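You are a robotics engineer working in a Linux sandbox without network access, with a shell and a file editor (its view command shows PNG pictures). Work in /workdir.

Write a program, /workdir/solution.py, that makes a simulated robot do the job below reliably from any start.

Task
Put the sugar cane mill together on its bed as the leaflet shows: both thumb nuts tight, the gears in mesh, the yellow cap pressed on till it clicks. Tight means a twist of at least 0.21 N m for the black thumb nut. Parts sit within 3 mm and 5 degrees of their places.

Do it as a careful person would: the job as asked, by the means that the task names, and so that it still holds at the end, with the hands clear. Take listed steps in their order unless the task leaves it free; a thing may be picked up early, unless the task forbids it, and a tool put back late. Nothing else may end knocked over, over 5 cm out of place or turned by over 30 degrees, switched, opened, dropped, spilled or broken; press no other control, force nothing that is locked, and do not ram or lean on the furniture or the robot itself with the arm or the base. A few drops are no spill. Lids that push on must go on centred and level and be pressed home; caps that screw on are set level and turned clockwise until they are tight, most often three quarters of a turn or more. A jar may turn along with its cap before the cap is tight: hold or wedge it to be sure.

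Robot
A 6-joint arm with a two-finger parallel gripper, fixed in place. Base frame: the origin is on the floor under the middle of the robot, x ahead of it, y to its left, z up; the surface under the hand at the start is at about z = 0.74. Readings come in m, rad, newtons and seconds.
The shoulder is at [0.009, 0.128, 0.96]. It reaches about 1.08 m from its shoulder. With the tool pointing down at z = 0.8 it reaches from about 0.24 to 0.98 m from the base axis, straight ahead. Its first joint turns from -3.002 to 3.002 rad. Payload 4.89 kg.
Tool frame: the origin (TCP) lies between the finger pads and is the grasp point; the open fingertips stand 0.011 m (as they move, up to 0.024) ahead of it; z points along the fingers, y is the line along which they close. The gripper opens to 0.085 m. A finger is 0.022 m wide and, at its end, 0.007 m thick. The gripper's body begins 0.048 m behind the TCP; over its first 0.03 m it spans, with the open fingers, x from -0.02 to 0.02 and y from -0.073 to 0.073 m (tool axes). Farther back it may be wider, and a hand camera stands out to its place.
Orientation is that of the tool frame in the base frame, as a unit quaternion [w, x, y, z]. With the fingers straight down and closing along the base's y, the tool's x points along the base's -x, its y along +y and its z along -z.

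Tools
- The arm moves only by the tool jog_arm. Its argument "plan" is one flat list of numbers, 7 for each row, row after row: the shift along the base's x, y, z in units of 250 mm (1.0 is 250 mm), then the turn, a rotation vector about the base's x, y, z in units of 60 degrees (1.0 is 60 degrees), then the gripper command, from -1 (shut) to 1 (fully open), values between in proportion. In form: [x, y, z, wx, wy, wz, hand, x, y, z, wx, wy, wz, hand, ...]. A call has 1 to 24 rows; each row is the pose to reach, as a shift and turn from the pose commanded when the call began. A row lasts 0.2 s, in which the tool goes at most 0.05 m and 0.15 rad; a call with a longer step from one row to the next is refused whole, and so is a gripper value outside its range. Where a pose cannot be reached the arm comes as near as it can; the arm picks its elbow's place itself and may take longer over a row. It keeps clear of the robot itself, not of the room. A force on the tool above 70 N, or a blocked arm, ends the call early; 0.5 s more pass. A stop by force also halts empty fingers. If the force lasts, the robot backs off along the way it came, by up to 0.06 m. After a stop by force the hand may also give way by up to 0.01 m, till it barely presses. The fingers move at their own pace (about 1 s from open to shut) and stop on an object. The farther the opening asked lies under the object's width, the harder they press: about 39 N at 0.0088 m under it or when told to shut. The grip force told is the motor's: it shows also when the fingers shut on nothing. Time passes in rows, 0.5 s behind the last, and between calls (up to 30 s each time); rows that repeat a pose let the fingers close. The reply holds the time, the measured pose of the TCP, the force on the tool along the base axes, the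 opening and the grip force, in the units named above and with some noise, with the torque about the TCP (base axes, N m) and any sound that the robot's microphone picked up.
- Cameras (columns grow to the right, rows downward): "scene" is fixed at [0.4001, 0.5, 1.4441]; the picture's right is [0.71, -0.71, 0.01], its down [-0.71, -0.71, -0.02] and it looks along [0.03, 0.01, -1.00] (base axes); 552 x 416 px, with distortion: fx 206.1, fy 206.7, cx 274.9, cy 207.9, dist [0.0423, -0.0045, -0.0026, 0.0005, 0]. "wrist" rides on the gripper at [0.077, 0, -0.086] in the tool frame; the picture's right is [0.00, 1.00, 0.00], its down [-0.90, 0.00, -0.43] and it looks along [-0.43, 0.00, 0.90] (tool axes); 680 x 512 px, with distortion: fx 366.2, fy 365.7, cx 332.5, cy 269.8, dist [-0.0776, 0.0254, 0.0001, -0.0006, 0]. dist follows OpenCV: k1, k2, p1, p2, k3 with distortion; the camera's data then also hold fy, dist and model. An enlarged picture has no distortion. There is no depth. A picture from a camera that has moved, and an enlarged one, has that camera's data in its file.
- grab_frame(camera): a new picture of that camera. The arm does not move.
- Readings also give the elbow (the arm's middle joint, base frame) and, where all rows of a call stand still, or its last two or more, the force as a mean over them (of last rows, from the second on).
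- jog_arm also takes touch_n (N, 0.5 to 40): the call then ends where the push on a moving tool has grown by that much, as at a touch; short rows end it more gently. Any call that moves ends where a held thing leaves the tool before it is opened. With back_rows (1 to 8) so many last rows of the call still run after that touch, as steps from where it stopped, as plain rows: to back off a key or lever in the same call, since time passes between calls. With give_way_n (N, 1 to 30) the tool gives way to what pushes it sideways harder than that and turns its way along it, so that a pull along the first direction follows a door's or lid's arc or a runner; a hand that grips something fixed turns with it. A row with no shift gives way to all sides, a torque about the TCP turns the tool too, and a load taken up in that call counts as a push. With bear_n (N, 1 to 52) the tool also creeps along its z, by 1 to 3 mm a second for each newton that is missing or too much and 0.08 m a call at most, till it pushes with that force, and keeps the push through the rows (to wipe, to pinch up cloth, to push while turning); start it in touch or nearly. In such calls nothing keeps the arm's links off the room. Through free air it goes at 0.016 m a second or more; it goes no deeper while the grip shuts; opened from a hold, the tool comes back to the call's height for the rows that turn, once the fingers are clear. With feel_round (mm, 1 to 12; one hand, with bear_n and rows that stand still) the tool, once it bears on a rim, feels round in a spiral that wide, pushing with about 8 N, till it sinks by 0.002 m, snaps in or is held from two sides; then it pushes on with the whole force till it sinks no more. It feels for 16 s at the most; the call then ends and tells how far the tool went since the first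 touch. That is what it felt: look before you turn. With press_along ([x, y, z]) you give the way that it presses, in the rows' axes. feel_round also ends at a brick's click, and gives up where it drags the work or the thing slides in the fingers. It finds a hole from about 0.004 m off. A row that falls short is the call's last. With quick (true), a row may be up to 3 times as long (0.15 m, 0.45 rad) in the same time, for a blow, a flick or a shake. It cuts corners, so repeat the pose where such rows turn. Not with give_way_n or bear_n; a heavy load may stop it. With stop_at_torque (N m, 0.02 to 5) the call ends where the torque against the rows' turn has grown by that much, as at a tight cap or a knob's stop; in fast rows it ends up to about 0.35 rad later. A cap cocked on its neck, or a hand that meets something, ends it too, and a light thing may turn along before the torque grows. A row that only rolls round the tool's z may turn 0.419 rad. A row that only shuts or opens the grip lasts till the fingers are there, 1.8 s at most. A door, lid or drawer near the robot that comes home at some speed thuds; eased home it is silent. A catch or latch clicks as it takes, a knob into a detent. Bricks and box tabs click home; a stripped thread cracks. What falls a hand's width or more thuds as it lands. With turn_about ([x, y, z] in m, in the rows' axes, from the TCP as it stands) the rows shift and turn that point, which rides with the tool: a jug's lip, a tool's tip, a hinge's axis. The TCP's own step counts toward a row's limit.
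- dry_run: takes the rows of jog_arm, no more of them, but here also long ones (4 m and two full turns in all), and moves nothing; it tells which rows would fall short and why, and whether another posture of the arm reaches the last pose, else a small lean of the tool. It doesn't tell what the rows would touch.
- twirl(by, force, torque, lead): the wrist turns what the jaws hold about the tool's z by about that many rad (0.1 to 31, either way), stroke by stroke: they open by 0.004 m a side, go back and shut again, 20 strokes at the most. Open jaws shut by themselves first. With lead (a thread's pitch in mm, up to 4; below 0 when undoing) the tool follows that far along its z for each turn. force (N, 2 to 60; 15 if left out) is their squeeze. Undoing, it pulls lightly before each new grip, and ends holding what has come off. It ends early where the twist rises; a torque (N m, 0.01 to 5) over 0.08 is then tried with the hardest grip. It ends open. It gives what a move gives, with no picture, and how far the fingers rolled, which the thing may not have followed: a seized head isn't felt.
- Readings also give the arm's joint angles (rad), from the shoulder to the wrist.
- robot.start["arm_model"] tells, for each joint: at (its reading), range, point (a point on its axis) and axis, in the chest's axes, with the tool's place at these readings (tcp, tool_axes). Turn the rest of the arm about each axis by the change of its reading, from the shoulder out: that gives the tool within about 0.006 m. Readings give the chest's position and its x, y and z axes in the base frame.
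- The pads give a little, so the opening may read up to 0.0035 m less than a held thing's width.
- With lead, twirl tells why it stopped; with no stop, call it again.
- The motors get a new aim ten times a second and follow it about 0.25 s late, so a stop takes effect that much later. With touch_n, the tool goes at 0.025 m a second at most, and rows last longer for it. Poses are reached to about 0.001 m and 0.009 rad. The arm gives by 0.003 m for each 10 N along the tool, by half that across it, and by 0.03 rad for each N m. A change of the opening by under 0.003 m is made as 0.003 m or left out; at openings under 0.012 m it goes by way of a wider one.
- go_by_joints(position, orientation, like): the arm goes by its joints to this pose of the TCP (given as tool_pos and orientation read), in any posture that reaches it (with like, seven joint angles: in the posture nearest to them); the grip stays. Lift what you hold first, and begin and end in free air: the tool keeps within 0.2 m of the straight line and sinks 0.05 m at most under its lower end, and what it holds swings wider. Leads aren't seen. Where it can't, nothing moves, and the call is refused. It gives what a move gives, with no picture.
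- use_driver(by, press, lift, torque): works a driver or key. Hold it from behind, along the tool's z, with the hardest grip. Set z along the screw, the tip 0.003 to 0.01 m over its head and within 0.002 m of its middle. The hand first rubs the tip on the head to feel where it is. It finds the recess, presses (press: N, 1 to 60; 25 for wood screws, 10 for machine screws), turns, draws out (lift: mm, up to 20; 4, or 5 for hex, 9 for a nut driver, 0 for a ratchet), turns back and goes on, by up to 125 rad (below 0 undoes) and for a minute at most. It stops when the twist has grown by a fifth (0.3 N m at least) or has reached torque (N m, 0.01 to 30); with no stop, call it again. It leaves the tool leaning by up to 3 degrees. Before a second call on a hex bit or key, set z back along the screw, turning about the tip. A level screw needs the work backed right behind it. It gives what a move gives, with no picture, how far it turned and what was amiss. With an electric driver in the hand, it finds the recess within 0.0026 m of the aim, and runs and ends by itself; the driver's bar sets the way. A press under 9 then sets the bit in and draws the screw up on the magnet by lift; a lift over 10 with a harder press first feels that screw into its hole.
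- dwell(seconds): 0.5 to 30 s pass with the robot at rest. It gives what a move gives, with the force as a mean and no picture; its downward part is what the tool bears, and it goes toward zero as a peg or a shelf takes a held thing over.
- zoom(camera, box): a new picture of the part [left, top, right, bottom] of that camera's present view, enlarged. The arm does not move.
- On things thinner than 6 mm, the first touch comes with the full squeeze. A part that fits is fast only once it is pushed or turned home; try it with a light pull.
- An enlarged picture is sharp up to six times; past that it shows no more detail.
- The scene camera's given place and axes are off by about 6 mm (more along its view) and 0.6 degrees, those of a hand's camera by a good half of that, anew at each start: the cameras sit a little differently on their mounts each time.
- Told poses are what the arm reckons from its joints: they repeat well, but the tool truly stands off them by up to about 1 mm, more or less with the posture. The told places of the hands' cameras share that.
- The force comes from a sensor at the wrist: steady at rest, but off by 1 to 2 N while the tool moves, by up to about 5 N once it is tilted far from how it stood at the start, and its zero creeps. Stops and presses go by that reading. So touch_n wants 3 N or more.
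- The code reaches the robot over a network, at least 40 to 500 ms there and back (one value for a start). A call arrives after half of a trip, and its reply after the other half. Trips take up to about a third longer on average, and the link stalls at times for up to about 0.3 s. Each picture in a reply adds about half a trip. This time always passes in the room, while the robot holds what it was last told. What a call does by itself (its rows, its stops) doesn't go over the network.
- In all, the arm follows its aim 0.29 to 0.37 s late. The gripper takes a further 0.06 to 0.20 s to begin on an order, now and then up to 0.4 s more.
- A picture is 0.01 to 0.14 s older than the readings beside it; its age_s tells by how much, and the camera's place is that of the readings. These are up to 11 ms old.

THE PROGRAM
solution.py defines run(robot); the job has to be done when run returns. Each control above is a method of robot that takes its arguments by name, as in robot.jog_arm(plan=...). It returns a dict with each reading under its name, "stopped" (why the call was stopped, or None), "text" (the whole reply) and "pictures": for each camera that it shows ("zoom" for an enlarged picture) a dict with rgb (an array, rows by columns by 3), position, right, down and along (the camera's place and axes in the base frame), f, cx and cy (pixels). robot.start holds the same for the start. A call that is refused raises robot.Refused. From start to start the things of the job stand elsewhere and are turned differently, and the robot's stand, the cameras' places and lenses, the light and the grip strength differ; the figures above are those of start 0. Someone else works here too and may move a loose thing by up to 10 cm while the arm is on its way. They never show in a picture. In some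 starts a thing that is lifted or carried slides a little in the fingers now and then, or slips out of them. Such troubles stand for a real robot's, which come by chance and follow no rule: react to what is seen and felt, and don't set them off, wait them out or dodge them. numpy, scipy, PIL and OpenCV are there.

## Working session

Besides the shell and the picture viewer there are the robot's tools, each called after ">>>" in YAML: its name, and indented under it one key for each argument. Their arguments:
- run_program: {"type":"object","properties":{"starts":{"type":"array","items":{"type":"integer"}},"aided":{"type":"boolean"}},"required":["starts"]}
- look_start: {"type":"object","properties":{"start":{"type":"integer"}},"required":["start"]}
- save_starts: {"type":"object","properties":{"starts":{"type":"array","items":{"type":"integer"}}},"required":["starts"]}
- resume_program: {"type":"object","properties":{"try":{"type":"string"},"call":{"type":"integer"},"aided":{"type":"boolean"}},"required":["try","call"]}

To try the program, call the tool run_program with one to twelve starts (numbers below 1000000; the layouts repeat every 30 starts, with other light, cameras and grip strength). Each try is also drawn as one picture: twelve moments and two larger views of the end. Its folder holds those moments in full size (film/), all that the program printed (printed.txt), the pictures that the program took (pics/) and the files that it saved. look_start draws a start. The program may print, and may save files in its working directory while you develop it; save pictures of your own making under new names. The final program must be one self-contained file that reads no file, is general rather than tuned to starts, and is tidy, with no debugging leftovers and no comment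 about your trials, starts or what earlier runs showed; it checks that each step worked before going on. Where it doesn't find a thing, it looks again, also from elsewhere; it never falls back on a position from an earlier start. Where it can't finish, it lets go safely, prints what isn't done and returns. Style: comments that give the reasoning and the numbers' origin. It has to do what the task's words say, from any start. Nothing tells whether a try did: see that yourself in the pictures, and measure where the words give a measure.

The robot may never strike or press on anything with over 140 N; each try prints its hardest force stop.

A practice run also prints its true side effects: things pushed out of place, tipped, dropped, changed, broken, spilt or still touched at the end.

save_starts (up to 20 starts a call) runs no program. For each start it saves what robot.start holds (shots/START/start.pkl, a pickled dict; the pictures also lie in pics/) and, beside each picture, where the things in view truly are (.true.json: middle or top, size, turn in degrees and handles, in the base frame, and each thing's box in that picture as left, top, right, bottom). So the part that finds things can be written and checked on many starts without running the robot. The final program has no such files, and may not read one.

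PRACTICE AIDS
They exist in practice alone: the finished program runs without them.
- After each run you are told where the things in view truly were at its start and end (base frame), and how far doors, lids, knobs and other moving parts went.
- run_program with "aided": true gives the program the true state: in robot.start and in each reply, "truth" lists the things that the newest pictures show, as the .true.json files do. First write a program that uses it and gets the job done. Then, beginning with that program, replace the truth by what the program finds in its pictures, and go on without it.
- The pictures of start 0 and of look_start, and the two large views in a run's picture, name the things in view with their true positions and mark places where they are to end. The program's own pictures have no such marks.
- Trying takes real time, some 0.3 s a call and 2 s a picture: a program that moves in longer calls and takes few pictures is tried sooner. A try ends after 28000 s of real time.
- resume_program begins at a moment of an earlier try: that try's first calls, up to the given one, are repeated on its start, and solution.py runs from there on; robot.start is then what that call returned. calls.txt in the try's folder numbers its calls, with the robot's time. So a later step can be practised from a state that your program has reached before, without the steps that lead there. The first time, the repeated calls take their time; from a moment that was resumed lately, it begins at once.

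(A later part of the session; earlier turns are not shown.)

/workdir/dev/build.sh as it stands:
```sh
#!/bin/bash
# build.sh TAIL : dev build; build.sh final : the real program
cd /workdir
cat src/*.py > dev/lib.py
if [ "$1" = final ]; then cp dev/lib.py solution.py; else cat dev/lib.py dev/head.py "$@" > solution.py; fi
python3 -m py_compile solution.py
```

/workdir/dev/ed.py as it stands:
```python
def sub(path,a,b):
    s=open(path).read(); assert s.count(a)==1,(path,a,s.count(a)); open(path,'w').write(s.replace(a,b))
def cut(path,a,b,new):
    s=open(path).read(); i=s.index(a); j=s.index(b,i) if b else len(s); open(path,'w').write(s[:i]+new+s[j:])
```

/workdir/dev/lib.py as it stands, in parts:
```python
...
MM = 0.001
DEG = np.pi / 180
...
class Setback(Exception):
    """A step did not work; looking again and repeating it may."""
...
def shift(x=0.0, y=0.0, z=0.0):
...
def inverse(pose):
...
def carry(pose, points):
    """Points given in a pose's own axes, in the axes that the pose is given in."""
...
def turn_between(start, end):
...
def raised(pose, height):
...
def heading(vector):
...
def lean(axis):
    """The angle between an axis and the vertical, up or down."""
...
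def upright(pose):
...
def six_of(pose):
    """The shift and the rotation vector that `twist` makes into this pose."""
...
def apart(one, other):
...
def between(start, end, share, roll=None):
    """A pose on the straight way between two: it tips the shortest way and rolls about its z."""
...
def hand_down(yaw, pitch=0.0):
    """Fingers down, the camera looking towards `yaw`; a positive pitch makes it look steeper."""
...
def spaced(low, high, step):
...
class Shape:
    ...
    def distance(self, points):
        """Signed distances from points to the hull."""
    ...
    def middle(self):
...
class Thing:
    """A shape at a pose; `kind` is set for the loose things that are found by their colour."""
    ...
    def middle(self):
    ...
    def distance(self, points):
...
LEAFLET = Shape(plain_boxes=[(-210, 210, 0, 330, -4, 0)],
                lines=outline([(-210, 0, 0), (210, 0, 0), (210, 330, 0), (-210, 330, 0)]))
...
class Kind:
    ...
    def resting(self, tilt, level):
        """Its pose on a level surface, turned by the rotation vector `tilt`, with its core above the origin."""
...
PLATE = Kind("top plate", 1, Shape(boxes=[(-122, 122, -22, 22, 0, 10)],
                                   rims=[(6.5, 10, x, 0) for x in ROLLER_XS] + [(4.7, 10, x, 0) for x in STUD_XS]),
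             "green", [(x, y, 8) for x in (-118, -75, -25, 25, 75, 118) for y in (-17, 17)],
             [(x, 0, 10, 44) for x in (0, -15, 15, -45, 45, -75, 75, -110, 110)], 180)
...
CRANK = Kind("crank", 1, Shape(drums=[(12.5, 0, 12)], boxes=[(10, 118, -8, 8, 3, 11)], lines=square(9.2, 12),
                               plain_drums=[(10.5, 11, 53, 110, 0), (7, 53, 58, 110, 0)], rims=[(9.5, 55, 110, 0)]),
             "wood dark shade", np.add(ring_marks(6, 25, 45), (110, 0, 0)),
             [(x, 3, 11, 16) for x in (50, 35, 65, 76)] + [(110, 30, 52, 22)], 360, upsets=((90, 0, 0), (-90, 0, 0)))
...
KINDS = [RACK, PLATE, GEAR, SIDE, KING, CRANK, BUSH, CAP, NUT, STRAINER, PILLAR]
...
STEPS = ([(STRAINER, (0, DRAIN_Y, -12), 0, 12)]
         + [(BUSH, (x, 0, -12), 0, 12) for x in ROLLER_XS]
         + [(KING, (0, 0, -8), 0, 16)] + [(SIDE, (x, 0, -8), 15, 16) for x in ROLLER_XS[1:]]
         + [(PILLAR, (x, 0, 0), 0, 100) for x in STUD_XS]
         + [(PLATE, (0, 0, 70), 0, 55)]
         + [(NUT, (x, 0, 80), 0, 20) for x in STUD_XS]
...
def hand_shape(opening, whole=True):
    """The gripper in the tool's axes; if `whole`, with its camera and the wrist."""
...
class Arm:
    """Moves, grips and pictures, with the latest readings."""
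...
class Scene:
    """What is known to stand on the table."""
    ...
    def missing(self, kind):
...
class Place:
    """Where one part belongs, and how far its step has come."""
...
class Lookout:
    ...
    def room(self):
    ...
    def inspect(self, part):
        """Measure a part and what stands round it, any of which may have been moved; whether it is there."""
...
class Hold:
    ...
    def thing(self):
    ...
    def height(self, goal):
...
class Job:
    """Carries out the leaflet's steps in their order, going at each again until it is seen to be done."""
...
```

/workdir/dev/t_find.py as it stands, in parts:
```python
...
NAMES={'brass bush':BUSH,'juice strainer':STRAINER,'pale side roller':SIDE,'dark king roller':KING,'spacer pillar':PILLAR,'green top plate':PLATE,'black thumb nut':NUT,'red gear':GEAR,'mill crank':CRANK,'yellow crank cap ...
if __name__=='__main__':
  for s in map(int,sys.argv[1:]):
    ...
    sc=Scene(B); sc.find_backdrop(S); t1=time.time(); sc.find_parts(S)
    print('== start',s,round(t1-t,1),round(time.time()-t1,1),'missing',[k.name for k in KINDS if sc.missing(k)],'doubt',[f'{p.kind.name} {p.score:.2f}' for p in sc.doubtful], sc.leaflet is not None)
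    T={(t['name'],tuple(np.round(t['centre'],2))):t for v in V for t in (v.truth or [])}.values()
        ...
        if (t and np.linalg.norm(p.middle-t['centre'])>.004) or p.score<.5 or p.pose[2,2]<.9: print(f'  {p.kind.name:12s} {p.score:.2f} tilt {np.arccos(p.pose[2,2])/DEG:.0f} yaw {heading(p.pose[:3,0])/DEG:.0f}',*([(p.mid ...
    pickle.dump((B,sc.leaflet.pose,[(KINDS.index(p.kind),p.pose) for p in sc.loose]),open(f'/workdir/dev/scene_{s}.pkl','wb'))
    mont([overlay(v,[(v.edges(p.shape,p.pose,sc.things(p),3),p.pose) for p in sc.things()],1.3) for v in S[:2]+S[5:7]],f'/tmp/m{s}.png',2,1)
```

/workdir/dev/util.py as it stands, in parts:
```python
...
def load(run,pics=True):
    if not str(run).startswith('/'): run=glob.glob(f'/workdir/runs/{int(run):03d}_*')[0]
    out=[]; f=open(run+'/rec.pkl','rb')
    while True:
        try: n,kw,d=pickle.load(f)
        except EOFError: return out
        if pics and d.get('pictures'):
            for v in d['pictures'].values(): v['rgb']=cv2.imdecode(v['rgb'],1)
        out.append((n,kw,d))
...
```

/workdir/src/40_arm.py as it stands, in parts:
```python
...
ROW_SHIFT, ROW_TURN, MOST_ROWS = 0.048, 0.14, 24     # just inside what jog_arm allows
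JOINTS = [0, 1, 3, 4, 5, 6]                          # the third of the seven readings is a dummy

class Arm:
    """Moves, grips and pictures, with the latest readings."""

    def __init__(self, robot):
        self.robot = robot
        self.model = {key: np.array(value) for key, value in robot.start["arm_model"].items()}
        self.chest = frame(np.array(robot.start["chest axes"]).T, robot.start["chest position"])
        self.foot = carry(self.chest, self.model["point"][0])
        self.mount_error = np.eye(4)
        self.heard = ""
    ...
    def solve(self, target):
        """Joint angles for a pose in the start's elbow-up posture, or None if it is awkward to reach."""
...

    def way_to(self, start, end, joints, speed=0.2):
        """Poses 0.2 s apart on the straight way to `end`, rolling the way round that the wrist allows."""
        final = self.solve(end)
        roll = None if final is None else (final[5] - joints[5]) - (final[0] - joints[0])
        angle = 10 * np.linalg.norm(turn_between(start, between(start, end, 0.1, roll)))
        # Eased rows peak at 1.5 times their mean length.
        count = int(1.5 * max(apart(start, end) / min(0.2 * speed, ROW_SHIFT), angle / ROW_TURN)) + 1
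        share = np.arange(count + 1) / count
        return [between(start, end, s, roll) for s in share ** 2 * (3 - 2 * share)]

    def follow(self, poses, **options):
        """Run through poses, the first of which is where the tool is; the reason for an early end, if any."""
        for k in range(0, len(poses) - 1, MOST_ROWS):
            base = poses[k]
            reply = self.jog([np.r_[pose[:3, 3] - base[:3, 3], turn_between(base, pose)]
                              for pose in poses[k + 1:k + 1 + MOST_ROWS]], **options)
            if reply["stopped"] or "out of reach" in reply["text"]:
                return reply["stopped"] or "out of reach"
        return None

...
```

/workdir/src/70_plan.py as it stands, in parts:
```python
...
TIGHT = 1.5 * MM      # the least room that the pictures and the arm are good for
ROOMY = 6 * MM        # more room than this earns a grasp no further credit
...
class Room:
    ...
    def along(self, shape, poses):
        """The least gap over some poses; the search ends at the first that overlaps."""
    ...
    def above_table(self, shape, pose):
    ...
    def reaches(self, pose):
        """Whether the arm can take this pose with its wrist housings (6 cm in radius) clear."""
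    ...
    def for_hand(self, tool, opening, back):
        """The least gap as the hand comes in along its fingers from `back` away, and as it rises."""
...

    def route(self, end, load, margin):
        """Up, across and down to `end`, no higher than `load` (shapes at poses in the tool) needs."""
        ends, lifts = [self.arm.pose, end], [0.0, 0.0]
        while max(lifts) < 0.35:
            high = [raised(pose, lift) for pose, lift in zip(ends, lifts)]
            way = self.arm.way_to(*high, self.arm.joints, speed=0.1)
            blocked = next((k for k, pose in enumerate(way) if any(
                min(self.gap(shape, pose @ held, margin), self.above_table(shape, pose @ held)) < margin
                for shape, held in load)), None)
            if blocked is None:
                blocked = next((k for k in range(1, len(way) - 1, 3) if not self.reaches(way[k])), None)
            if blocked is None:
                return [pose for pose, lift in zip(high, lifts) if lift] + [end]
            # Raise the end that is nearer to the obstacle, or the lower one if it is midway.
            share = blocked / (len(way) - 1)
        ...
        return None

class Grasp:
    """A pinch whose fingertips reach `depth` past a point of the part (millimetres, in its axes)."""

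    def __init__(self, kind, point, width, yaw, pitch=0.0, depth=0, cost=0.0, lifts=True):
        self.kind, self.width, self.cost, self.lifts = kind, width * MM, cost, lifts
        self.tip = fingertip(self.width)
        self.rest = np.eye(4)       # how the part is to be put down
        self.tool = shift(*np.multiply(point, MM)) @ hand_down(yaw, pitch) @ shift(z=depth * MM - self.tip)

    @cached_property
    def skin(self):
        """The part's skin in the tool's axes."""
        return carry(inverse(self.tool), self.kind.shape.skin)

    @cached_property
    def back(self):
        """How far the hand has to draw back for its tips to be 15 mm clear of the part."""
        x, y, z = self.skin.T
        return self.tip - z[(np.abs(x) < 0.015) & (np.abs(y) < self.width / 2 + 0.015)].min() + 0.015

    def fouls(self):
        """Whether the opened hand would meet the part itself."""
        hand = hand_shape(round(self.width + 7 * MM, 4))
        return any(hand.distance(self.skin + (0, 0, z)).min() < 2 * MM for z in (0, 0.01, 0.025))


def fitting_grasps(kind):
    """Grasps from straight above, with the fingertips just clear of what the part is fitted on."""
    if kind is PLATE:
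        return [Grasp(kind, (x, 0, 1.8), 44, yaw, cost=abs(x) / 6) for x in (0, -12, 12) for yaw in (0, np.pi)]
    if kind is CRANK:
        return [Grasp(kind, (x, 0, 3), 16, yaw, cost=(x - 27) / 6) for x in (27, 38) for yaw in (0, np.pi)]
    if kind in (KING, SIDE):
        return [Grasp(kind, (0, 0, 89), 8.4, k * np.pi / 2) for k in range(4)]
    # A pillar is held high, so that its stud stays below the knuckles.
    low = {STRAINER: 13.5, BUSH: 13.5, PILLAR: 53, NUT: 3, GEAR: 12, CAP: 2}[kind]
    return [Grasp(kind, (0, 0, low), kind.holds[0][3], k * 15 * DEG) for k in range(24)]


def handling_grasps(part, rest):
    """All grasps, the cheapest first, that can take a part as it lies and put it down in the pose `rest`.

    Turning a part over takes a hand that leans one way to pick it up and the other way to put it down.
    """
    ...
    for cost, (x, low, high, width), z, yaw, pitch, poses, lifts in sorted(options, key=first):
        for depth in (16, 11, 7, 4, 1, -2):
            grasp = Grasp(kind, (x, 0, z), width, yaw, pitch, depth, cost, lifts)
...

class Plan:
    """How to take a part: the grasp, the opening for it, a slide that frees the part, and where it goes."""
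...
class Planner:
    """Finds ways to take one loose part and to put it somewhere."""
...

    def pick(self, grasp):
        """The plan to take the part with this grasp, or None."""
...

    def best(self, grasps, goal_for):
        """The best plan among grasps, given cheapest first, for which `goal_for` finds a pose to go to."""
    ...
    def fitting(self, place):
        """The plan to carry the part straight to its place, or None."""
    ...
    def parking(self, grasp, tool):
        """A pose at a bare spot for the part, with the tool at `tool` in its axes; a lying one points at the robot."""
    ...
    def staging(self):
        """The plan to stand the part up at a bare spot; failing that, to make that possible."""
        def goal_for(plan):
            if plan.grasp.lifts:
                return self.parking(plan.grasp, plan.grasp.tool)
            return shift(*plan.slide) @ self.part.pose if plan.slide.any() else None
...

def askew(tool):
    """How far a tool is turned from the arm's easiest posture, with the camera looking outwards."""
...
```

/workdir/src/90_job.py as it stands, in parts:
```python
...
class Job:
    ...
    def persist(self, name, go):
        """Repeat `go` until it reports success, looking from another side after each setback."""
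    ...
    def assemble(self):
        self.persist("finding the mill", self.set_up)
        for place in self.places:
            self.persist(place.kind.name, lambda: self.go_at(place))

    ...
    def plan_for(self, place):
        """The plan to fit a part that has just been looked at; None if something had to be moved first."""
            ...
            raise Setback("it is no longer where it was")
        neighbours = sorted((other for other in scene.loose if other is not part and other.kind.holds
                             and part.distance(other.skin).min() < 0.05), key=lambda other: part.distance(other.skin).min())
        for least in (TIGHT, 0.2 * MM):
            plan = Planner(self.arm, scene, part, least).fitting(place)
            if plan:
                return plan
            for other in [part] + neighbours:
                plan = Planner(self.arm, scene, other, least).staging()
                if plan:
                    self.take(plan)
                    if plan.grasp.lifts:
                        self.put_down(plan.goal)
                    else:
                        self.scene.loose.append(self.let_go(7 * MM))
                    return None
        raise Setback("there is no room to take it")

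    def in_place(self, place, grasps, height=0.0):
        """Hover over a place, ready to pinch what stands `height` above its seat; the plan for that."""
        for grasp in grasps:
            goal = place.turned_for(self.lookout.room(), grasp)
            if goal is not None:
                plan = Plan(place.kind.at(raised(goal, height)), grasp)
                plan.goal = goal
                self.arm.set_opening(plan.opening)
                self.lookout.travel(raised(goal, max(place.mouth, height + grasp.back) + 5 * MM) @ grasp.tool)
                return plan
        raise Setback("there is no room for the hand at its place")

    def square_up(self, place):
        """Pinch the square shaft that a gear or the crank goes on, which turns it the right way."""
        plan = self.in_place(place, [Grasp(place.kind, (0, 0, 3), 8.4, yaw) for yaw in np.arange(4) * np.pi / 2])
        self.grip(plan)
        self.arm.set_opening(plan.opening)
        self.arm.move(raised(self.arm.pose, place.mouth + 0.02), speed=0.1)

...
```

```bash
cd /workdir/dev; cat > /tmp/e.py <<'EOF'
import sys; sys.path.insert(0,'/workdir/dev')
from ed import *
P='/workdir/src/40_arm.py'
cut(P,'    def way_to(','    def follow(','''    def outwards(self, pose):
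        """The level vector from the arm's first joint to a pose."""
        return (pose[:3, 3] - self.foot) * (1, 1, 0)

    def way_to(self, start, end, joints, speed=0.2):
        """Poses 0.2 s apart on the way to `end`: straight, but not across the arm's own foot."""
        final = self.solve(end)
        # Roll the way round that the wrist's stops allow.
        roll = None if final is None else (final[5] - joints[5]) - (final[0] - joints[0])
        least = min(NEAREST, *(np.linalg.norm(self.outwards(pose)) for pose in (start, end)))

        def at(share):
            pose = between(start, end, share, roll)
            out = self.outwards(pose)
            return shift(*out * max(0.0, least / np.linalg.norm(out) - 1)) @ pose

        rough = [at(share) for share in np.linspace(0, 1, 11)]
        rows = max(max(apart(a, b) / min(0.2 * speed, ROW_SHIFT), np.linalg.norm(turn_between(a, b)) / ROW_TURN)
                   for a, b in zip(rough, rough[1:]))
        # Eased rows peak at 1.5 times their mean length.
        share = np.linspace(0, 1, int(1.5 * 10 * rows) + 2)
        return [at(s) for s in share ** 2 * (3 - 2 * share)]

''')
sub(P,'''JOINTS = [0''','''NEAREST = 0.46                                       # a tool nearer to the first joint folds the arm far back
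JOINTS = [0''')
P='/workdir/src/70_plan.py'
cut(P,'    def route(','class Grasp:','''    def higher(self, pose):
        """A pose 12 mm up, and drawn in if the arm would not reach it otherwise; or None."""
        inwards = -self.arm.outwards(pose) / np.linalg.norm(self.arm.outwards(pose))
        poses = (shift(*inwards * length * MM) @ raised(pose, 12 * MM) for length in (0, 3, 6, 9))
        return next((pose for pose in poses if self.arm.solve(pose) is not None), None)

    def route(self, end, load, margin):
        """Up, across and down to `end`, no higher than `load` (shapes at poses in the tool) needs; or None."""
        def crowded(pose, margin):
            return any(min(self.gap(shape, pose @ held, margin), self.above_table(shape, pose @ held)) < margin
                       for shape, held in load)

        climbs = [[self.arm.pose], [end]]
        while max(map(len, climbs)) < 32:
            way = self.arm.way_to(climbs[0][-1], climbs[1][-1], self.arm.joints, speed=0.1)
            blocked = next((k for k, pose in enumerate(way) if crowded(pose, margin)), None)
            if blocked is None:
                blocked = next((k for k in range(1, len(way) - 1, 3) if not self.reaches(way[k])), None)
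            if blocked is None:
                # Of a climb's plumb stretch only the ends matter.
                up, down = ([pose for pose, above in zip(climb, climb[1:]) if (above - pose)[:2, 3].any()] + climb[-1:]
                            for climb in climbs)
                return [pose for pose in up + down[::-1] if pose is not self.arm.pose and pose is not end] + [end]
            # Raise the end that is nearer to the obstacle, or the lower one if it is midway.
            share = blocked / (len(way) - 1)
            for k in sorted((0, 1), key=lambda k: abs(k - share) + 5 * climbs[k][-1][2, 3] * (0.15 < share < 0.85)):
                pose = self.higher(climbs[k][-1])
                if pose is not None and not ((pose - climbs[k][0])[:2, 3].any() and crowded(pose, TIGHT)):
                    climbs[k].append(pose)
                    break
            else:
                break
        return None


''')
sub(P,'''    """A pinch whose fingertips reach `depth` past a point of the part (millimetres, in its axes)."""

    def __init__(self, kind, point, width, yaw, pitch=0.0, depth=0, cost=0.0, lifts=True):
''','''    """A pinch whose fingertips reach `depth` past a point of the part, and `aside` of it (millimetres)."""

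    def __init__(self, kind, point, width, yaw, pitch=0.0, depth=0, aside=0, cost=0.0, lifts=True):
''')
sub(P,'@ shift(z=depth * MM - self.tip)','@ shift(aside * MM, 0, depth * MM - self.tip)')
cut(P,'        for depth in (16, 11','class Plan:','''        # A leaning finger gets a low part only with its lower corner, so that corner may be put nearer the middle.
        aside = 6 * np.sign((part.pose @ hand_down(yaw, pitch))[2, 0]) if pitch else 0
        for depth, aside in itertools.product((16, 12, 9, 7, 5, 3, 1, -1, -3), sorted({0, aside}, key=abs)):
            grasp = Grasp(kind, (x, 0, z), width, yaw, pitch, depth, aside, cost, lifts)
            tips = carry(grasp.tool, [(a, b, grasp.tip) for a in (-0.011, 0.011)
                                      for b in (-grasp.width / 2 - 0.013, grasp.width / 2 + 0.013)])
            across, _, ahead = carry(inverse(grasp.tool), [(x * MM, 0, h * MM) for h in range(low, high + 1)]).T
            on_pad = ((np.abs(across) < 0.01) & (ahead < grasp.tip - 1 * MM) & (ahead > grasp.tip - 0.035)).sum()
            if on_pad >= min(0.45 * (high - low), 10) and all(
                    carry(pose, tips)[:, 2].min() > carry(pose, kind.shape.corners)[:, 2].min() + 2 * MM
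                    for pose in poses) and not grasp.fouls():
                grasp.rest = poses[1]
                yield grasp
                break


def hooks():
    """Ways to set the shut fingers' lower corner behind the plate, to draw it in when it lies too far off to pinch."""
    for pitch, side in itertools.product(np.array([10, 20, 30, 40]) * DEG, (1, -1)):
        point = (0, side * (26 + 8 * np.tan(pitch)), 2.5)
        yield Grasp(PLATE, point, 0, side * np.pi / 2, -pitch, aside=-11, cost=pitch / (10 * DEG), lifts=False)


''')
cut(P,'    def pick(self','    def best(','''    @cached_property
    def drags(self):
        """Level shifts, the best first, that bring a part in from beyond the reach of an upright hand."""
        out, found = self.arm.outwards(shift(*self.part.middle)), []
        for angle in heading(-out) + np.arange(-5, 6) * 12 * DEG if np.linalg.norm(out) > 0.85 else ():
            ways = spaced(0.01, 0.16, 0.01)[:, None] * (np.cos(angle), np.sin(angle), 0)
            clear = list(itertools.takewhile(
                lambda way: self.room.gap(self.part.shape, shift(*way) @ self.part.pose) == ROOMY, ways))
            if len(clear) > 3:
                found.append((np.linalg.norm(out + clear[-2]), clear[-2]))
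        return [drag for _, drag in sorted(found, key=first)]

    def pick(self, grasp):
        """The plan to take the part with this grasp, or None."""
        tool = self.part.pose @ grasp.tool
        opening = grasp.width + 7 * MM
        gap = self.room.for_hand(tool, opening, grasp.back)
        if gap < self.least:
            return None
        if gap == ROOMY and self.room.for_hand(tool, opening + 5 * MM, grasp.back) == ROOMY:
            opening += 5 * MM
        slides = self.slides if grasp.lifts else [slide for slide in self.slides if slide.any()] or self.drags
        for slide in slides:
            length = np.linalg.norm(slide)
            # A hook can only pull straight back.
            if grasp.width == 0 and np.cos(heading(slide) - heading(tool[:3, 0])) < np.cos(15 * DEG):
                continue
            way = [shift(*slide * share) @ tool for share in spaced(0, 1, 0.008 / max(length, 1e-9))[1:]]
            if length == 0 or min(self.room.along(hand_shape(round(opening, 4)), way),
                                  self.room.for_hand(way[-1], opening, grasp.back)) >= self.least:
                return Plan(self.part, grasp, opening, slide, gap / MM - grasp.cost - length / 0.1)
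        return None

''')
cut(P,'            if plan.grasp.lifts:\n                return self.parking','def askew','''            return self.parking(plan.grasp, plan.grasp.tool) if plan.grasp.lifts else shift(*plan.slide) @ part.pose

        part = self.part
        tilts = (0,) if upright(part.pose) or part.kind in (PLATE, CRANK) else (0, np.pi / 2)
        choices = [handling_grasps(part, part.kind.resting((0, tilt, 0), self.scene.level)) for tilt in tilts]
        plans = (self.best(grasps, goal_for) for grasps in choices + [hooks()] * (part.kind is PLATE))
        return next(filter(None, plans), None)


''')
P='/workdir/src/90_job.py'
cut(P,'        neighbours = sorted(','    def in_place(','''        for least in (TIGHT, 0.2 * MM):
            plan = Planner(self.arm, scene, part, least).fitting(place)
            if plan or self.make_way(part, least):
                return plan
        raise Setback("there is no room to take it")

    def make_way(self, part, least):
        """Stand a part up at a bare spot or, failing that, move a neighbour away; whether either could be done."""
        gaps = {other: part.distance(other.skin).min() for other in self.scene.loose if other is not part}
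        for other in [part] + sorted((other for other in gaps if other.kind.holds and gaps[other] < 0.05), key=gaps.get):
            plan = Planner(self.arm, self.scene, other, least).staging()
            if plan:
                self.take(plan)
                if plan.grasp.lifts:
                    self.put_down(plan.goal)
                else:
                    self.scene.loose.append(self.let_go(7 * MM))
                return True
        return False

    def clear_ground(self):
        """While the bed is bare, move a part that the growing mill would hem in; whether there was none left."""
        scene = self.scene
        for part in scene.loose:
            if part.kind.holds and scene.bed.distance(part.skin).min() < 0.06:
                step = max(k for k, place in enumerate(self.places) if place.kind is part.kind)
                later = Scene(scene.bed.pose)
                later.leaflet, later.fitted = scene.leaflet, [place.kind.at(place.pose) for place in self.places[:step]]
                if Planner(self.arm, later, part).fitting(self.places[step]) is None:
                    return self.lookout.inspect(part) and not self.make_way(part, TIGHT)
        return True

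''')
sub(P,'''        for place in self.places:
            self.persist(''','''        self.persist("clearing round the bed", self.clear_ground)
        for place in self.places:
            self.persist(''')
EOF
python3 /tmp/e.py; ./build.sh final; cat > t_plan.py <<'EOF'
from util import *
import time,lib
class R: pass
def arm_of(s):
    run=[r for r in glob.glob(f'/workdir/runs/0[01][27]_start{s}') if '007' in r or '012' in r][0]
    f=open(run+'/rec.pkl','rb'); n,kw,d=pickle.load(f)
    for v in d['pictures'].values(): v['rgb']=cv2.imdecode(v['rgb'],1)
    r=R(); r.start=d; r.Refused=KeyError; return r
def goto(arm,T):
    j=arm.solve(T); assert j is not None; arm.pose=T; arm.joints=j
def desc(plan):
    T=plan.part.pose@plan.grasp.tool
    return f'{plan.part.kind.name} worth {plan.worth:.1f} lean {lean(T[:3,2])/DEG:.0f}->{lean((plan.goal@plan.grasp.tool)[:3,2])/DEG:.0f} w {plan.grasp.width*1e3:.0f} slide {np.linalg.norm(plan.slide)*1e3:.0f}'+' DRAG'*(not plan.grasp.lifts)+' lying'*(not upright(plan.goal))
class Fake(Job):
    def take(s,plan):
        s.plan=plan; goto(s.arm,shift(*plan.slide)@plan.part.pose@plan.grasp.tool); s.scene.loose.remove(plan.part)
    def route(s,goal,h):
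        g=s.plan.grasp; r=s.lookout.room().route(raised(goal,h+.015)@g.tool,[(hand_shape(round(g.width,3)),np.eye(4)),(s.plan.part.shape,inverse(g.tool))],.012)
        return r and [round((p[2,3]-s.scene.level)*1e3) for p in r]
    def put_down(s,goal):
        print('    stage',desc(s.plan),s.route(goal,0)); s.scene.loose.append(s.plan.part.kind.at(goal))
    def let_go(s,*a):
        print('    stage',desc(s.plan)); return s.plan.part.kind.at(s.plan.goal)
    def go_at(s,place):
        if not any(p.kind is place.kind for p in s.scene.loose): print('   none',place.kind.name); return True
        plan=s.plan_for(place)
        if plan is None: return False
        s.take(plan); r=s.route(plan.goal,place.mouth)
        if plan.worth<2 or plan.slide.any() or r is None: print('    fit',desc(plan),r)
        s.scene.fitted.append(place.kind.at(plan.goal)); return True
def job_of(s):
    B,L,parts=pickle.load(open(f'/workdir/dev/scene_{s}.pkl','rb')); J=Fake(arm_of(s))
    sc=J.lookout.scene=Scene(B); sc.leaflet=Thing(LEAFLET,L); sc.loose=[KINDS[k].at(p) for k,p in parts]
    J.lookout.set_up=lambda:None; J.lookout.inspect=lambda p:True; return J
if __name__=='__main__':
  lib.MOST_GOES=4
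  for s in map(int,sys.argv[1:]):
    J=job_of(s); print('== start',s); t0=time.time()
    try: J.assemble()
    except GiveUp as e: print('  GIVEUP',e)
    print('   total',round(time.time()-t0))
EOF
(OMP_NUM_THREADS=1 timeout 570 python3 -u t_find.py 6 7 10 > /tmp/f1.txt 2>&1 &) ; OMP_NUM_THREADS=1 timeout 570 python3 -u t_find.py 13 8 12 3 17 > /tmp/f2.txt 2>&1; sleep 8;  cat /tmp/f1.txt /tmp/f2.txt | grep -v "^  gear"
(OMP_NUM_THREADS=1 timeout 400 python3 -u t_plan.py 4 5 0 > /tmp/p1.txt 2>&1 &) ; OMP_NUM_THREADS=1 timeout 400 python3 -u t_plan.py 6 7 9 10 > /tmp/p2.txt 2>&1; sleep 15; cat /tmp/p1.txt /tmp/p2.txt
```

```text
== start 6 2.6 15.4 missing [] doubt ['side roller 0.69', 'king roller 0.67', 'crank 0.63', 'strainer 0.67', 'pillar 0.60', 'pillar 0.56'] True
== start 7 2.3 15.4 missing [] doubt ['side roller 0.68', 'king roller 0.70', 'bush 0.64', 'pillar 0.66', 'strainer 0.60', 'pillar 0.57'] True
== start 10 2.0 40.0 missing [] doubt ['side roller 0.45'] True
  side roller  0.45 tilt 90 yaw 39 [2.93 2.09 0.72] 90 -52.0
== start 13 2.6 16.4 missing [] doubt ['side roller 0.69', 'king roller 0.67', 'pillar 0.66', 'pillar 0.65'] True
== start 8 2.6 15.3 missing [] doubt ['king roller 0.67', 'pillar 0.66'] True
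== start 12 2.3 11.6 missing [] doubt ['strainer 0.68', 'pillar 0.67', 'pillar 0.57'] True
  strainer     0.68 tilt 0 yaw -0 [-4.86 -7.02  0.54] 0 158.0
== start 3 2.4 14.8 missing [] doubt ['side roller 0.65', 'king roller 0.68', 'pillar 0.67', 'pillar 0.56'] True
== start 17 2.5 14.8 missing [] doubt ['king roller 0.68'] True
== start 4
    stage crank worth -3.0 lean 30->30 w 22 slide 135 DRAG
    stage cap worth 6.0 lean 0->0 w 22 slide 0 [147, 78, 42]
    stage crank worth 5.4 lean 10->10 w 16 slide 0 [148, 160, 184, 196, 139, 43]
    stage king roller worth 2.6 lean 50->40 w 46 slide 0 [62, 85]
    stage side roller worth 5.8 lean 10->10 w 46 slide 0 [93, 96]
    stage pillar worth 5.3 lean 20->20 w 22 slide 0 [94, 73, 61]
    stage pillar worth 5.8 lean 10->10 w 22 slide 0 [155, 167, 179, 191, 203, 182, 62]
    stage top plate worth 4.5 lean 30->30 w 44 slide 0 [88, 112, 136, 148, 172, 184, 196, 208, 220, 234, 42]
   total 44
== start 5
    stage king roller worth 4.6 lean 30->30 w 46 slide 0 lying [111, 126, 42]
    stage king roller worth 2.7 lean 40->50 w 46 slide 0 [63, 96, 84]
    stage side roller worth 5.8 lean 10->10 w 46 slide 0 [109, 88, 76]
    stage top plate worth 3.4 lean 40->40 w 44 slide 0 [218, 162, 42]
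    stage gear worth 5.8 lean 10->10 w 24 slide 0 [61, 52]
   total 17
== start 0
    stage side roller worth 4.6 lean 7->40 w 46 slide 0 [83, 95, 71]
    stage crank worth 5.1 lean 0->0 w 16 slide 50 [100, 43]
    stage king roller worth 5.3 lean 20->20 w 46 slide 0 [133, 112, 100]
    stage side roller worth 5.8 lean 10->10 w 46 slide 0 [130, 108, 96]
    stage thumb nut worth 5.3 lean 20->20 w 30 slide 0 [52, 43]
   total 21
== start 6
    stage crank worth 2.2 lean 0->0 w 22 slide 95 [86, 53]
    stage pillar worth 5.3 lean 20->20 w 22 slide 0 [94, 73, 61]
   total 16
== start 7
    fit top plate worth 5.6 lean 0->0 w 44 slide 25 [144, 222, 198]
    stage gear worth 5.3 lean 20->20 w 24 slide 0 [86, 110, 134, 146, 170, 182, 194, 206, 173, 53]
    stage cap worth 5.8 lean 10->10 w 22 slide 0 [40, 43]
   total 17
== start 9
    stage side roller worth 5.8 lean 11->10 w 46 slide 0 lying [76, 127, 43]
    stage bush worth 4.5 lean 30->30 w 28 slide 0 [78, 56, 44]
    stage king roller worth 4.5 lean 30->30 w 46 slide 0 [143, 182, 86]
    stage side roller worth 2.7 lean 50->40 w 46 slide 0 [50, 71]
   none pillar
    stage top plate worth 5.3 lean 20->20 w 44 slide 0 [87, 66, 42]
   total 24
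== start 10
    stage crank worth 4.1 lean 10->10 w 16 slide 65 [64, 55, 43]
    stage side roller worth 2.6 lean 40->50 w 46 slide 0 [50, 82, 70]
    stage side roller worth 4.5 lean 30->30 w 46 slide 0 [129, 108, 96]
    stage top plate worth 3.4 lean 40->40 w 44 slide 0 [171, 195, 207, 198, 186, 174, 162, 150, 42]
   total 21
```

```bash
cd /workdir; cat > dev/tail_trace.py <<'EOF'
RESUME=None
_T={}
def _log(*a):
    r=_T['robot']; print(f"[{r.n:4d} {r.time:6.0f}]",*a,file=_T['f'],flush=True)
def _six(T): return six_of(T)/np.r_[[MM]*3,[DEG]*3]
def DEBUG(name,tilt,score,pose):
    if name.split()[0] in ('confirm','square','on_place','in'): _log('     ',name,round(float(score),2),_six(pose).round(1))
def _bedxy(p): return (carry(inverse(_T['job'].scene.bed.pose),p)*1e3).round(0)
def _d(a):
    if isinstance(a,Plan):
        T=a.part.pose@a.grasp.tool
        return f'<{a.part.kind.name} at {_bedxy(a.part.middle)} worth {a.worth:.1f} lean {lean(T[:3,2])/DEG:.0f} w {a.grasp.width*1e3:.0f} open {a.opening*1e3:.0f} slide {np.linalg.norm(a.slide)*1e3:.0f} lifts {a.grasp.lifts} goal_up {a.goal is not None and upright(a.goal)}>'
    if isinstance(a,Thing): return f'<{a.kind.name} {_bedxy(a.middle)} tilt {np.arccos(np.clip(a.pose[2,2],-1,1))/DEG:.0f}>'
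    if isinstance(a,Place): return a.kind.name
    if isinstance(a,np.ndarray): return str(_bedxy(a if a.ndim==1 else a[:3,3]))
    return str(a)[:30]
def _trace(cls,name,after=None,before=True):
    fn=getattr(cls,name)
    def w(self,*a,**k):
        if before: _log(name,*map(_d,a),k or '')
        try: r=fn(self,*a,**k)
        except Setback as e: _log('  !!',name,e); raise
        if after: _log('  ',name,'->',after(self,r,*a))
        return r
    setattr(cls,name,w)
def _save(job):
    sc=job.scene
    if sc is None or not job.places or job.hold: return
    _pk.dump(dict(M=job.arm.mount_error,bias=job.arm.bias,B=sc.bed.pose,white=sc.white,L=sc.leaflet and sc.leaflet.pose,parts=[[(KINDS.index(p.kind),p.pose) for p in l] for l in (sc.loose,sc.fitted)],
        places=[(p.tried,p.done,p.fastened) for p in job.places],lost=job.lost_at),open(f'state_{job.robot.n}.pkl','wb'))
def _load(job,path):
    d=_pk.load(open(path,'rb')); job.arm.mount_error,job.arm.bias=d['M'],d['bias']; sc=job.lookout.scene=Scene(d['B']); sc.white=d['white']; sc.leaflet=Thing(LEAFLET,d['L'])
    sc.loose,sc.fitted=[[KINDS[k].at(p) for k,p in l] for l in d['parts']]; job.places=[Place(d['B'],*s) for s in STEPS]; job.lost_at=d['lost']
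    for p,s in zip(job.places,d['places']): p.tried,p.done,p.fastened=s
_init=Job.__init__
def _i(self,robot): _init(self,robot); _T['job']=self
Job.__init__=_i
_ch=Job.clear_hand
def _c(self): _save(self); _ch(self)
Job.clear_hand=_c
for _n in ('go_at','take','put_down','square_up','make_way','in_place'): _trace(Job,_n)
_trace(Job,'grip',lambda s,r,*a:(round(s.arm.opening*1e3,1),s.arm.squeeze,(_six(inverse(a[0].part.pose@a[0].grasp.tool)@s.arm.pose)).round(1)),False)
_trace(Job,'lower',lambda s,r,p,g:(r,_six(inverse(g)@s.hold.thing.pose).round(1)),False)
_trace(Job,'carry_over',lambda s,r,g,h:_six(inverse(raised(g,h))@s.hold.thing.pose).round(1),False)
_trace(Job,'tighten',lambda s,r,g:(r,round(s.hold.height(g)*1e3,1)),False)
_trace(Job,'press_home',lambda s,r:(r,s.arm.heard,s.arm.force),False)
_trace(Lookout,'take_stock',lambda s,r,*a:[k.name for k in KINDS if s.scene.missing(k)])
_trace(Lookout,'survey'); _trace(Lookout,'inspect')
_trace(Lookout,'check',lambda s,r,p:(r,_d(p)),False)
_trace(Lookout,'set_up',lambda s,r:(_six(s.arm.mount_error),_six(s.scene.bed.pose)),False)
_feel=Arm.feel
def _f(self,way,step=1*MM,force=3.0):
    p=self.pose; r=_feel(self,way,step,force)
    if r: _log('      touch after',round(apart(p,self.pose)*1e3,1),'of',round(np.linalg.norm(way)*1e3,1),'at',force,'N')
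    return r
Arm.feel=_f
_run=run
def run(robot):
    robot=Rec(robot); _T.update(robot=robot,f=open('trace.txt','w'))
    if RESUME:
        Job.set_up=lambda self:_load(self,RESUME) or True
        _go=Job.go_at; Job.go_at=lambda self,place:place.done or _go(self,place)
    try: _run(robot)
    except Exception: print(_tb.format_exc())
    print('time',robot.time,'calls',robot.n)
EOF
cat > dev/head.py <<'EOF'
# ---- dev harness ----
import pickle as _pk, time as _time, os as _os, traceback as _tb
class Rec:
    def __init__(s,robot):
        s._r=robot; s.start=robot.start; s.Refused=robot.Refused; s.n=0; s.time=robot.start['time']; s.f=open('rec.pkl','wb'); s.dump('start',{},robot.start)
    def dump(s,name,kw,d):
        d=dict(d); 
        if d.get('pictures'): d['pictures']={k:{**v,'rgb':cv2.imencode('.jpg',np.asarray(v['rgb']),[1,98,cv2.IMWRITE_JPEG_SAMPLING_FACTOR,0x111111])[1]} for k,v in d['pictures'].items()}
        _pk.dump((name,kw,d),s.f); s.f.flush()
    def __getattr__(s,name):
        fn=getattr(s._r,name)
        def call(**kw):
            d=fn(**kw); s.n+=1; s.time=d.get('time',s.time); s.dump(name,kw,d); s.last=d
            if d.get('heard') or d.get('stopped') and 'force on the tool changed' not in d['stopped']: _log('      **',name,d.get('heard'),d.get('stopped'))
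            return d
        return call
np.set_printoptions(precision=2,suppress=True,linewidth=200,legacy='1.25')
EOF
dev/build.sh dev/tail_trace.py; python3 -c "import solution"; df -h /workdir | tail -1; du -sh runs
```

```text
/dev/vda        252G  2.4G   79G   3% /
589M	runs
```

>>> run_program:
  starts: [0,4,10,16]
  aided: true

```text
start 0: the program ran to its end; ended at 430 s after 191 calls; force stops 0; side effects: none; picture: runs/013_start0/film.png
truly, at the start (base frame, m): brass bush middle [0.341, 0.673, 0.75], turned 21.0 degrees; pale side roller middle [0.488, 0.643, 0.782], turned 35.0 degrees; red gear middle [0.466, 0.519, 0.751], turned -144.0 degrees; brass bush middle [0.538, 0.441, 0.75], turned 117.0 degrees; dark king roller middle [0.456, 0.895, 0.806], turned -68.0 degrees; red gear middle [0.687, 0.248, 0.751], turned -100.0 degrees; brass bush middle [0.239, 0.636, 0.75], turned 106.0 degrees; pale side roller middle [0.569, 0.752, 0.794], turned -122.0 degrees; red gear middle [0.755, 0.346, 0.751], turned 51.0 degrees; juice strainer middle [0.242, 0.765, 0.75], turned -60.0 degrees; spacer pillar middle [0.381, 0.453, 0.775], turned -130.0 degrees; spacer pillar middle [0.332, 0.533, 0.775], turned -107.0 degrees; green top plate middle [0.889, 0.359, 0.745], turned -136.0 degrees; mill crank middle [0.701, 0.581, 0.769], turned 36.0 degrees; black thumb nut middle [0.778, 0.504, 0.747], turned 33.0 degrees; black thumb nut middle [0.965, 0.348, 0.747], turned -52.0 degrees
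truly, at the end (base frame, m): brass bush middle [0.341, 0.673, 0.75], turned 21.0 degrees; pale side roller middle [0.069, 0.798, 0.763], turned -91.0 degrees; red gear middle [0.466, 0.519, 0.751], turned -144.0 degrees; brass bush middle [0.538, 0.441, 0.75], turned 117.0 degrees; dark king roller middle [0.456, 0.895, 0.806], turned -68.0 degrees; red gear middle [0.687, 0.248, 0.751], turned -100.0 degrees; brass bush middle [0.239, 0.636, 0.75], turned 106.0 degrees; pale side roller middle [0.569, 0.752, 0.794], turned -122.0 degrees; red gear middle [0.755, 0.346, 0.751], turned 51.0 degrees; juice strainer middle [0.242, 0.765, 0.75], turned -60.0 degrees; spacer pillar middle [0.381, 0.453, 0.775], turned -130.0 degrees; spacer pillar middle [0.332, 0.533, 0.775], turned -107.0 degrees; green top plate middle [0.889, 0.359, 0.745], turned -136.0 degrees; mill crank middle [0.848, 0.126, 0.769], turned 0.0 degrees; black thumb nut middle [0.778, 0.504, 0.747], turned 33.0 degrees; black thumb nut middle [0.965, 0.348, 0.747], turned -52.0 degrees
clearing round the bed: the crank would not slide free
clearing round the bed: the crank would not slide free
clearing round the bed: the crank would not slide free
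clearing round the bed: the crank would not slide free
clearing round the bed: the crank would not slide free
clearing round the bed: the crank would not slide free
clearing round the bed: the crank would not slide free
clearing round the bed: the crank would not slide free
Giving up. clearing round the bed: no success in 10 goes
Not fitted: strainer, bush, bush, bush, king roller, side roller, side roller, pillar, pillar, top plate, thumb nut, thumb nut, gear, gear, gear, crank, cap
time 429.6 calls 191

start 4: the program ran to its end; ended at 481 s after 114 calls; force stops 0; side effects: none; picture: runs/013_start4/film.png
truly, at the start (base frame, m): brass bush middle [0.057, 0.799, 0.75], turned 130.0 degrees; pale side roller middle [0.117, 0.927, 0.794], turned -157.0 degrees; red gear middle [0.547, 0.478, 0.751], turned 107.0 degrees; brass bush middle [0.117, 0.738, 0.75], turned 134.0 degrees; dark king roller middle [0.143, 0.845, 0.763], turned -70.0 degrees; red gear middle [0.692, 0.625, 0.751], turned 113.0 degrees; brass bush middle [0.18, 0.657, 0.75], turned -88.0 degrees; pale side roller middle [0.279, 0.612, 0.794], turned -21.0 degrees; red gear middle [0.653, 0.328, 0.751], turned 129.0 degrees; juice strainer middle [0.131, 0.793, 0.75], turned -101.0 degrees; spacer pillar middle [0.565, 0.789, 0.775], turned 102.0 degrees; spacer pillar middle [0.405, 0.925, 0.775], turned -101.0 degrees; green top plate middle [0.842, 0.482, 0.745], turned 128.0 degrees; mill crank middle [0.495, 0.711, 0.769], turned 59.0 degrees; black thumb nut middle [0.45, 0.531, 0.747], turned -12.0 degrees; black thumb nut middle [0.687, 0.528, 0.747], turned -151.0 degrees
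truly, at the end (base frame, m): brass bush middle [0.057, 0.799, 0.75], turned 130.0 degrees; pale side roller middle [0.117, 0.927, 0.794], turned -157.0 degrees; red gear middle [0.547, 0.478, 0.751], turned 107.0 degrees; brass bush middle [0.117, 0.738, 0.75], turned 134.0 degrees; dark king roller middle [0.143, 0.845, 0.763], turned -70.0 degrees; red gear middle [0.692, 0.625, 0.751], turned 113.0 degrees; brass bush middle [0.18, 0.657, 0.75], turned -88.0 degrees; pale side roller middle [0.279, 0.612, 0.794], turned -21.0 degrees; red gear middle [0.653, 0.328, 0.751], turned 129.0 degrees; juice strainer middle [0.131, 0.793, 0.75], turned -101.0 degrees; spacer pillar middle [0.565, 0.789, 0.775], turned 102.0 degrees; spacer pillar middle [0.405, 0.925, 0.775], turned -101.0 degrees; green top plate middle [0.842, 0.482, 0.745], turned 128.0 degrees; mill crank middle [0.495, 0.711, 0.769], turned 59.0 degrees; black thumb nut middle [0.45, 0.531, 0.747], turned -12.0 degrees; yellow crank cap middle [0.57, 0.69, 0.748], turned 5.0 degrees
clearing round the bed: the crank is no longer where it was
clearing round the bed: the crank is no longer where it was
clearing round the bed: the crank is no longer where it was
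clearing round the bed: the crank is no longer where it was
clearing round the bed: the crank is no longer where it was
clearing round the bed: the crank is no longer where it was
clearing round the bed: the crank is no longer where it was
clearing round the bed: the crank is no longer where it was
clearing round the bed: the crank is no longer where it was
clearing round the bed: the crank is no longer where it was
Giving up. clearing round the bed: no success in 10 goes
Not fitted: strainer, bush, bush, bush, king roller, side roller, side roller, pillar, pillar, top plate, thumb nut, thumb nut, gear, gear, gear, crank, cap
time 481.3 calls 114

start 10: the program ran to its end; ended at 396 s after 187 calls; force stops 0; side effects: none; picture: runs/013_start10/film.png
truly, at the start (base frame, m): brass bush middle [0.156, 0.733, 0.75], turned -87.0 degrees; pale side roller middle [0.266, 0.681, 0.763], turned -52.0 degrees; red gear middle [0.409, 0.388, 0.751], turned 71.0 degrees; brass bush middle [0.252, 0.557, 0.75], turned 124.0 degrees; dark king roller middle [0.527, 0.699, 0.806], turned 96.0 degrees; red gear middle [0.794, 0.16, 0.751], turned 139.0 degrees; brass bush middle [0.336, 0.632, 0.75], turned -121.0 degrees; pale side roller middle [0.44, 0.92, 0.794], turned 9.0 degrees; red gear middle [0.517, 0.339, 0.751], turned -27.0 degrees; juice strainer middle [0.475, 0.808, 0.75], turned 66.0 degrees; spacer pillar middle [0.451, 0.491, 0.775], turned 127.0 degrees; spacer pillar middle [0.308, 0.435, 0.775], turned -18.0 degrees; green top plate middle [0.941, 0.405, 0.745], turned -36.0 degrees; mill crank middle [0.593, 0.595, 0.769], turned 18.0 degrees; black thumb nut middle [0.577, 0.254, 0.747], turned -156.0 degrees; black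 thumb nut middle [0.661, 0.289, 0.747], turned 148.0 degrees
truly, at the end (base frame, m): brass bush middle [0.156, 0.733, 0.75], turned -87.0 degrees; pale side roller middle [0.266, 0.681, 0.763], turned -52.0 degrees; red gear middle [0.409, 0.388, 0.751], turned 71.0 degrees; brass bush middle [0.252, 0.557, 0.75], turned 124.0 degrees; dark king roller middle [0.527, 0.699, 0.806], turned 96.0 degrees; red gear middle [0.794, 0.16, 0.751], turned 139.0 degrees; brass bush middle [0.336, 0.632, 0.75], turned -121.0 degrees; pale side roller middle [0.44, 0.92, 0.794], turned 9.0 degrees; red gear middle [0.517, 0.339, 0.751], turned -27.0 degrees; juice strainer middle [0.475, 0.808, 0.75], turned 66.0 degrees; spacer pillar middle [0.451, 0.491, 0.775], turned 127.0 degrees; spacer pillar middle [0.308, 0.435, 0.775], turned -18.0 degrees; green top plate middle [0.941, 0.405, 0.745], turned -36.0 degrees; mill crank middle [0.623, 0.609, 0.769], turned 17.0 degrees; black thumb nut middle [0.577, 0.254, 0.747], turned -156.0 degrees; black thumb nut middle [0.661, 0.289, 0.747], turned 148.0 degrees
clearing round the bed: the crank would not slide free
clearing round the bed: the crank would not slide free
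clearing round the bed: the crank would not slide free
clearing round the bed: the crank would not slide free
clearing round the bed: the crank would not slide free
clearing round the bed: the crank would not slide free
clearing round the bed: the crank would not slide free
clearing round the bed: the crank would not slide free
clearing round the bed: the crank would not slide free
clearing round the bed: the crank would not slide free
Giving up. clearing round the bed: no success in 10 goes
Not fitted: strainer, bush, bush, bush, king roller, side roller, side roller, pillar, pillar, top plate, thumb nut, thumb nut, gear, gear, gear, crank, cap
time 395.6 calls 187

start 16: the program ran to its end; ended at 1702 s after 668 calls; force stops 0; side effects: none; picture: runs/013_start16/film.png
truly, at the start (base frame, m): brass bush middle [0.508, -0.415, 0.75], turned 164.0 degrees; pale side roller middle [0.66, -0.342, 0.794], turned 21.0 degrees; red gear middle [0.076, -0.757, 0.751], turned 14.0 degrees; brass bush middle [0.635, -0.209, 0.75], turned 34.0 degrees; dark king roller middle [0.819, -0.532, 0.763], turned 56.0 degrees; red gear middle [0.158, -0.877, 0.751], turned 69.0 degrees; brass bush middle [0.909, -0.326, 0.75], turned 39.0 degrees; pale side roller middle [0.757, -0.578, 0.773], turned -137.0 degrees; red gear middle [0.323, -0.841, 0.751], turned 12.0 degrees; juice strainer middle [0.418, -0.522, 0.75], turned -123.0 degrees; spacer pillar middle [0.5, -0.327, 0.775], turned -64.0 degrees; spacer pillar middle [0.56, -0.448, 0.775], turned 105.0 degrees; green top plate middle [0.515, -0.729, 0.745], turned -112.0 degrees; mill crank middle [0.378, -0.422, 0.769], turned 18.0 degrees; black thumb nut middle [0.14, -0.681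, 0.747], turned 176.0 degrees; black thumb nut middle [0.222, -0.793, 0.747], turned -106.0 degrees
truly, at the end (base frame, m): pale side roller middle [0.509, -0.58, 0.82], turned -30.0 degrees; red gear middle [0.438, -0.651, 0.865], turned 61.0 degrees; dark king roller middle [0.474, -0.616, 0.832], turned 45.0 degrees; red gear middle [0.509, -0.58, 0.865], turned 60.0 degrees; pale side roller middle [0.439, -0.651, 0.82], turned -120.0 degrees; red gear middle [0.474, -0.615, 0.865], turned 45.0 degrees; juice strainer middle [0.437, -0.579, 0.772], turned -108.0 degrees; spacer pillar middle [0.548, -0.54, 0.809], turned 135.0 degrees; green top plate middle [0.473, -0.616, 0.849], turned -135.0 degrees; mill crank middle [0.435, -0.653, 0.905], turned -135.0 degrees; black thumb nut middle [0.4, -0.689, 0.861], turned 166.0 degrees; black thumb nut middle [0.548, -0.541, 0.861], turned -146.0 degrees; yellow crank cap middle [0.474, -0.616, 0.897], turned 57.0 degrees; mill leaflet middle [0.73, -0.791, 0.873], turned -133.0 degrees; roller rack middle [0.739, -0.424, 0.749], turned -128.0 degrees
king roller: it is no longer where it was
side roller: it was not seen to be home
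side roller: it was not seen to be home
side roller: it was not seen to be home
side roller: it was not seen to be home
side roller: it was not seen to be home
thumb nut: a move ended early: stopped in row 8: the held thing left the tool; the commanded pose is now the measured one
gear: a move ended early: stopped in row 6: the held thing left the tool; the commanded pose is now the measured one
gear: a move ended early: stopped in row 5: the held thing left the tool; the commanded pose is now the measured one
crank: it was not seen to be home
crank: it was not seen to be home
The mill is together: nuts tight, cap clicked on.
time 1701.7 calls 668
```

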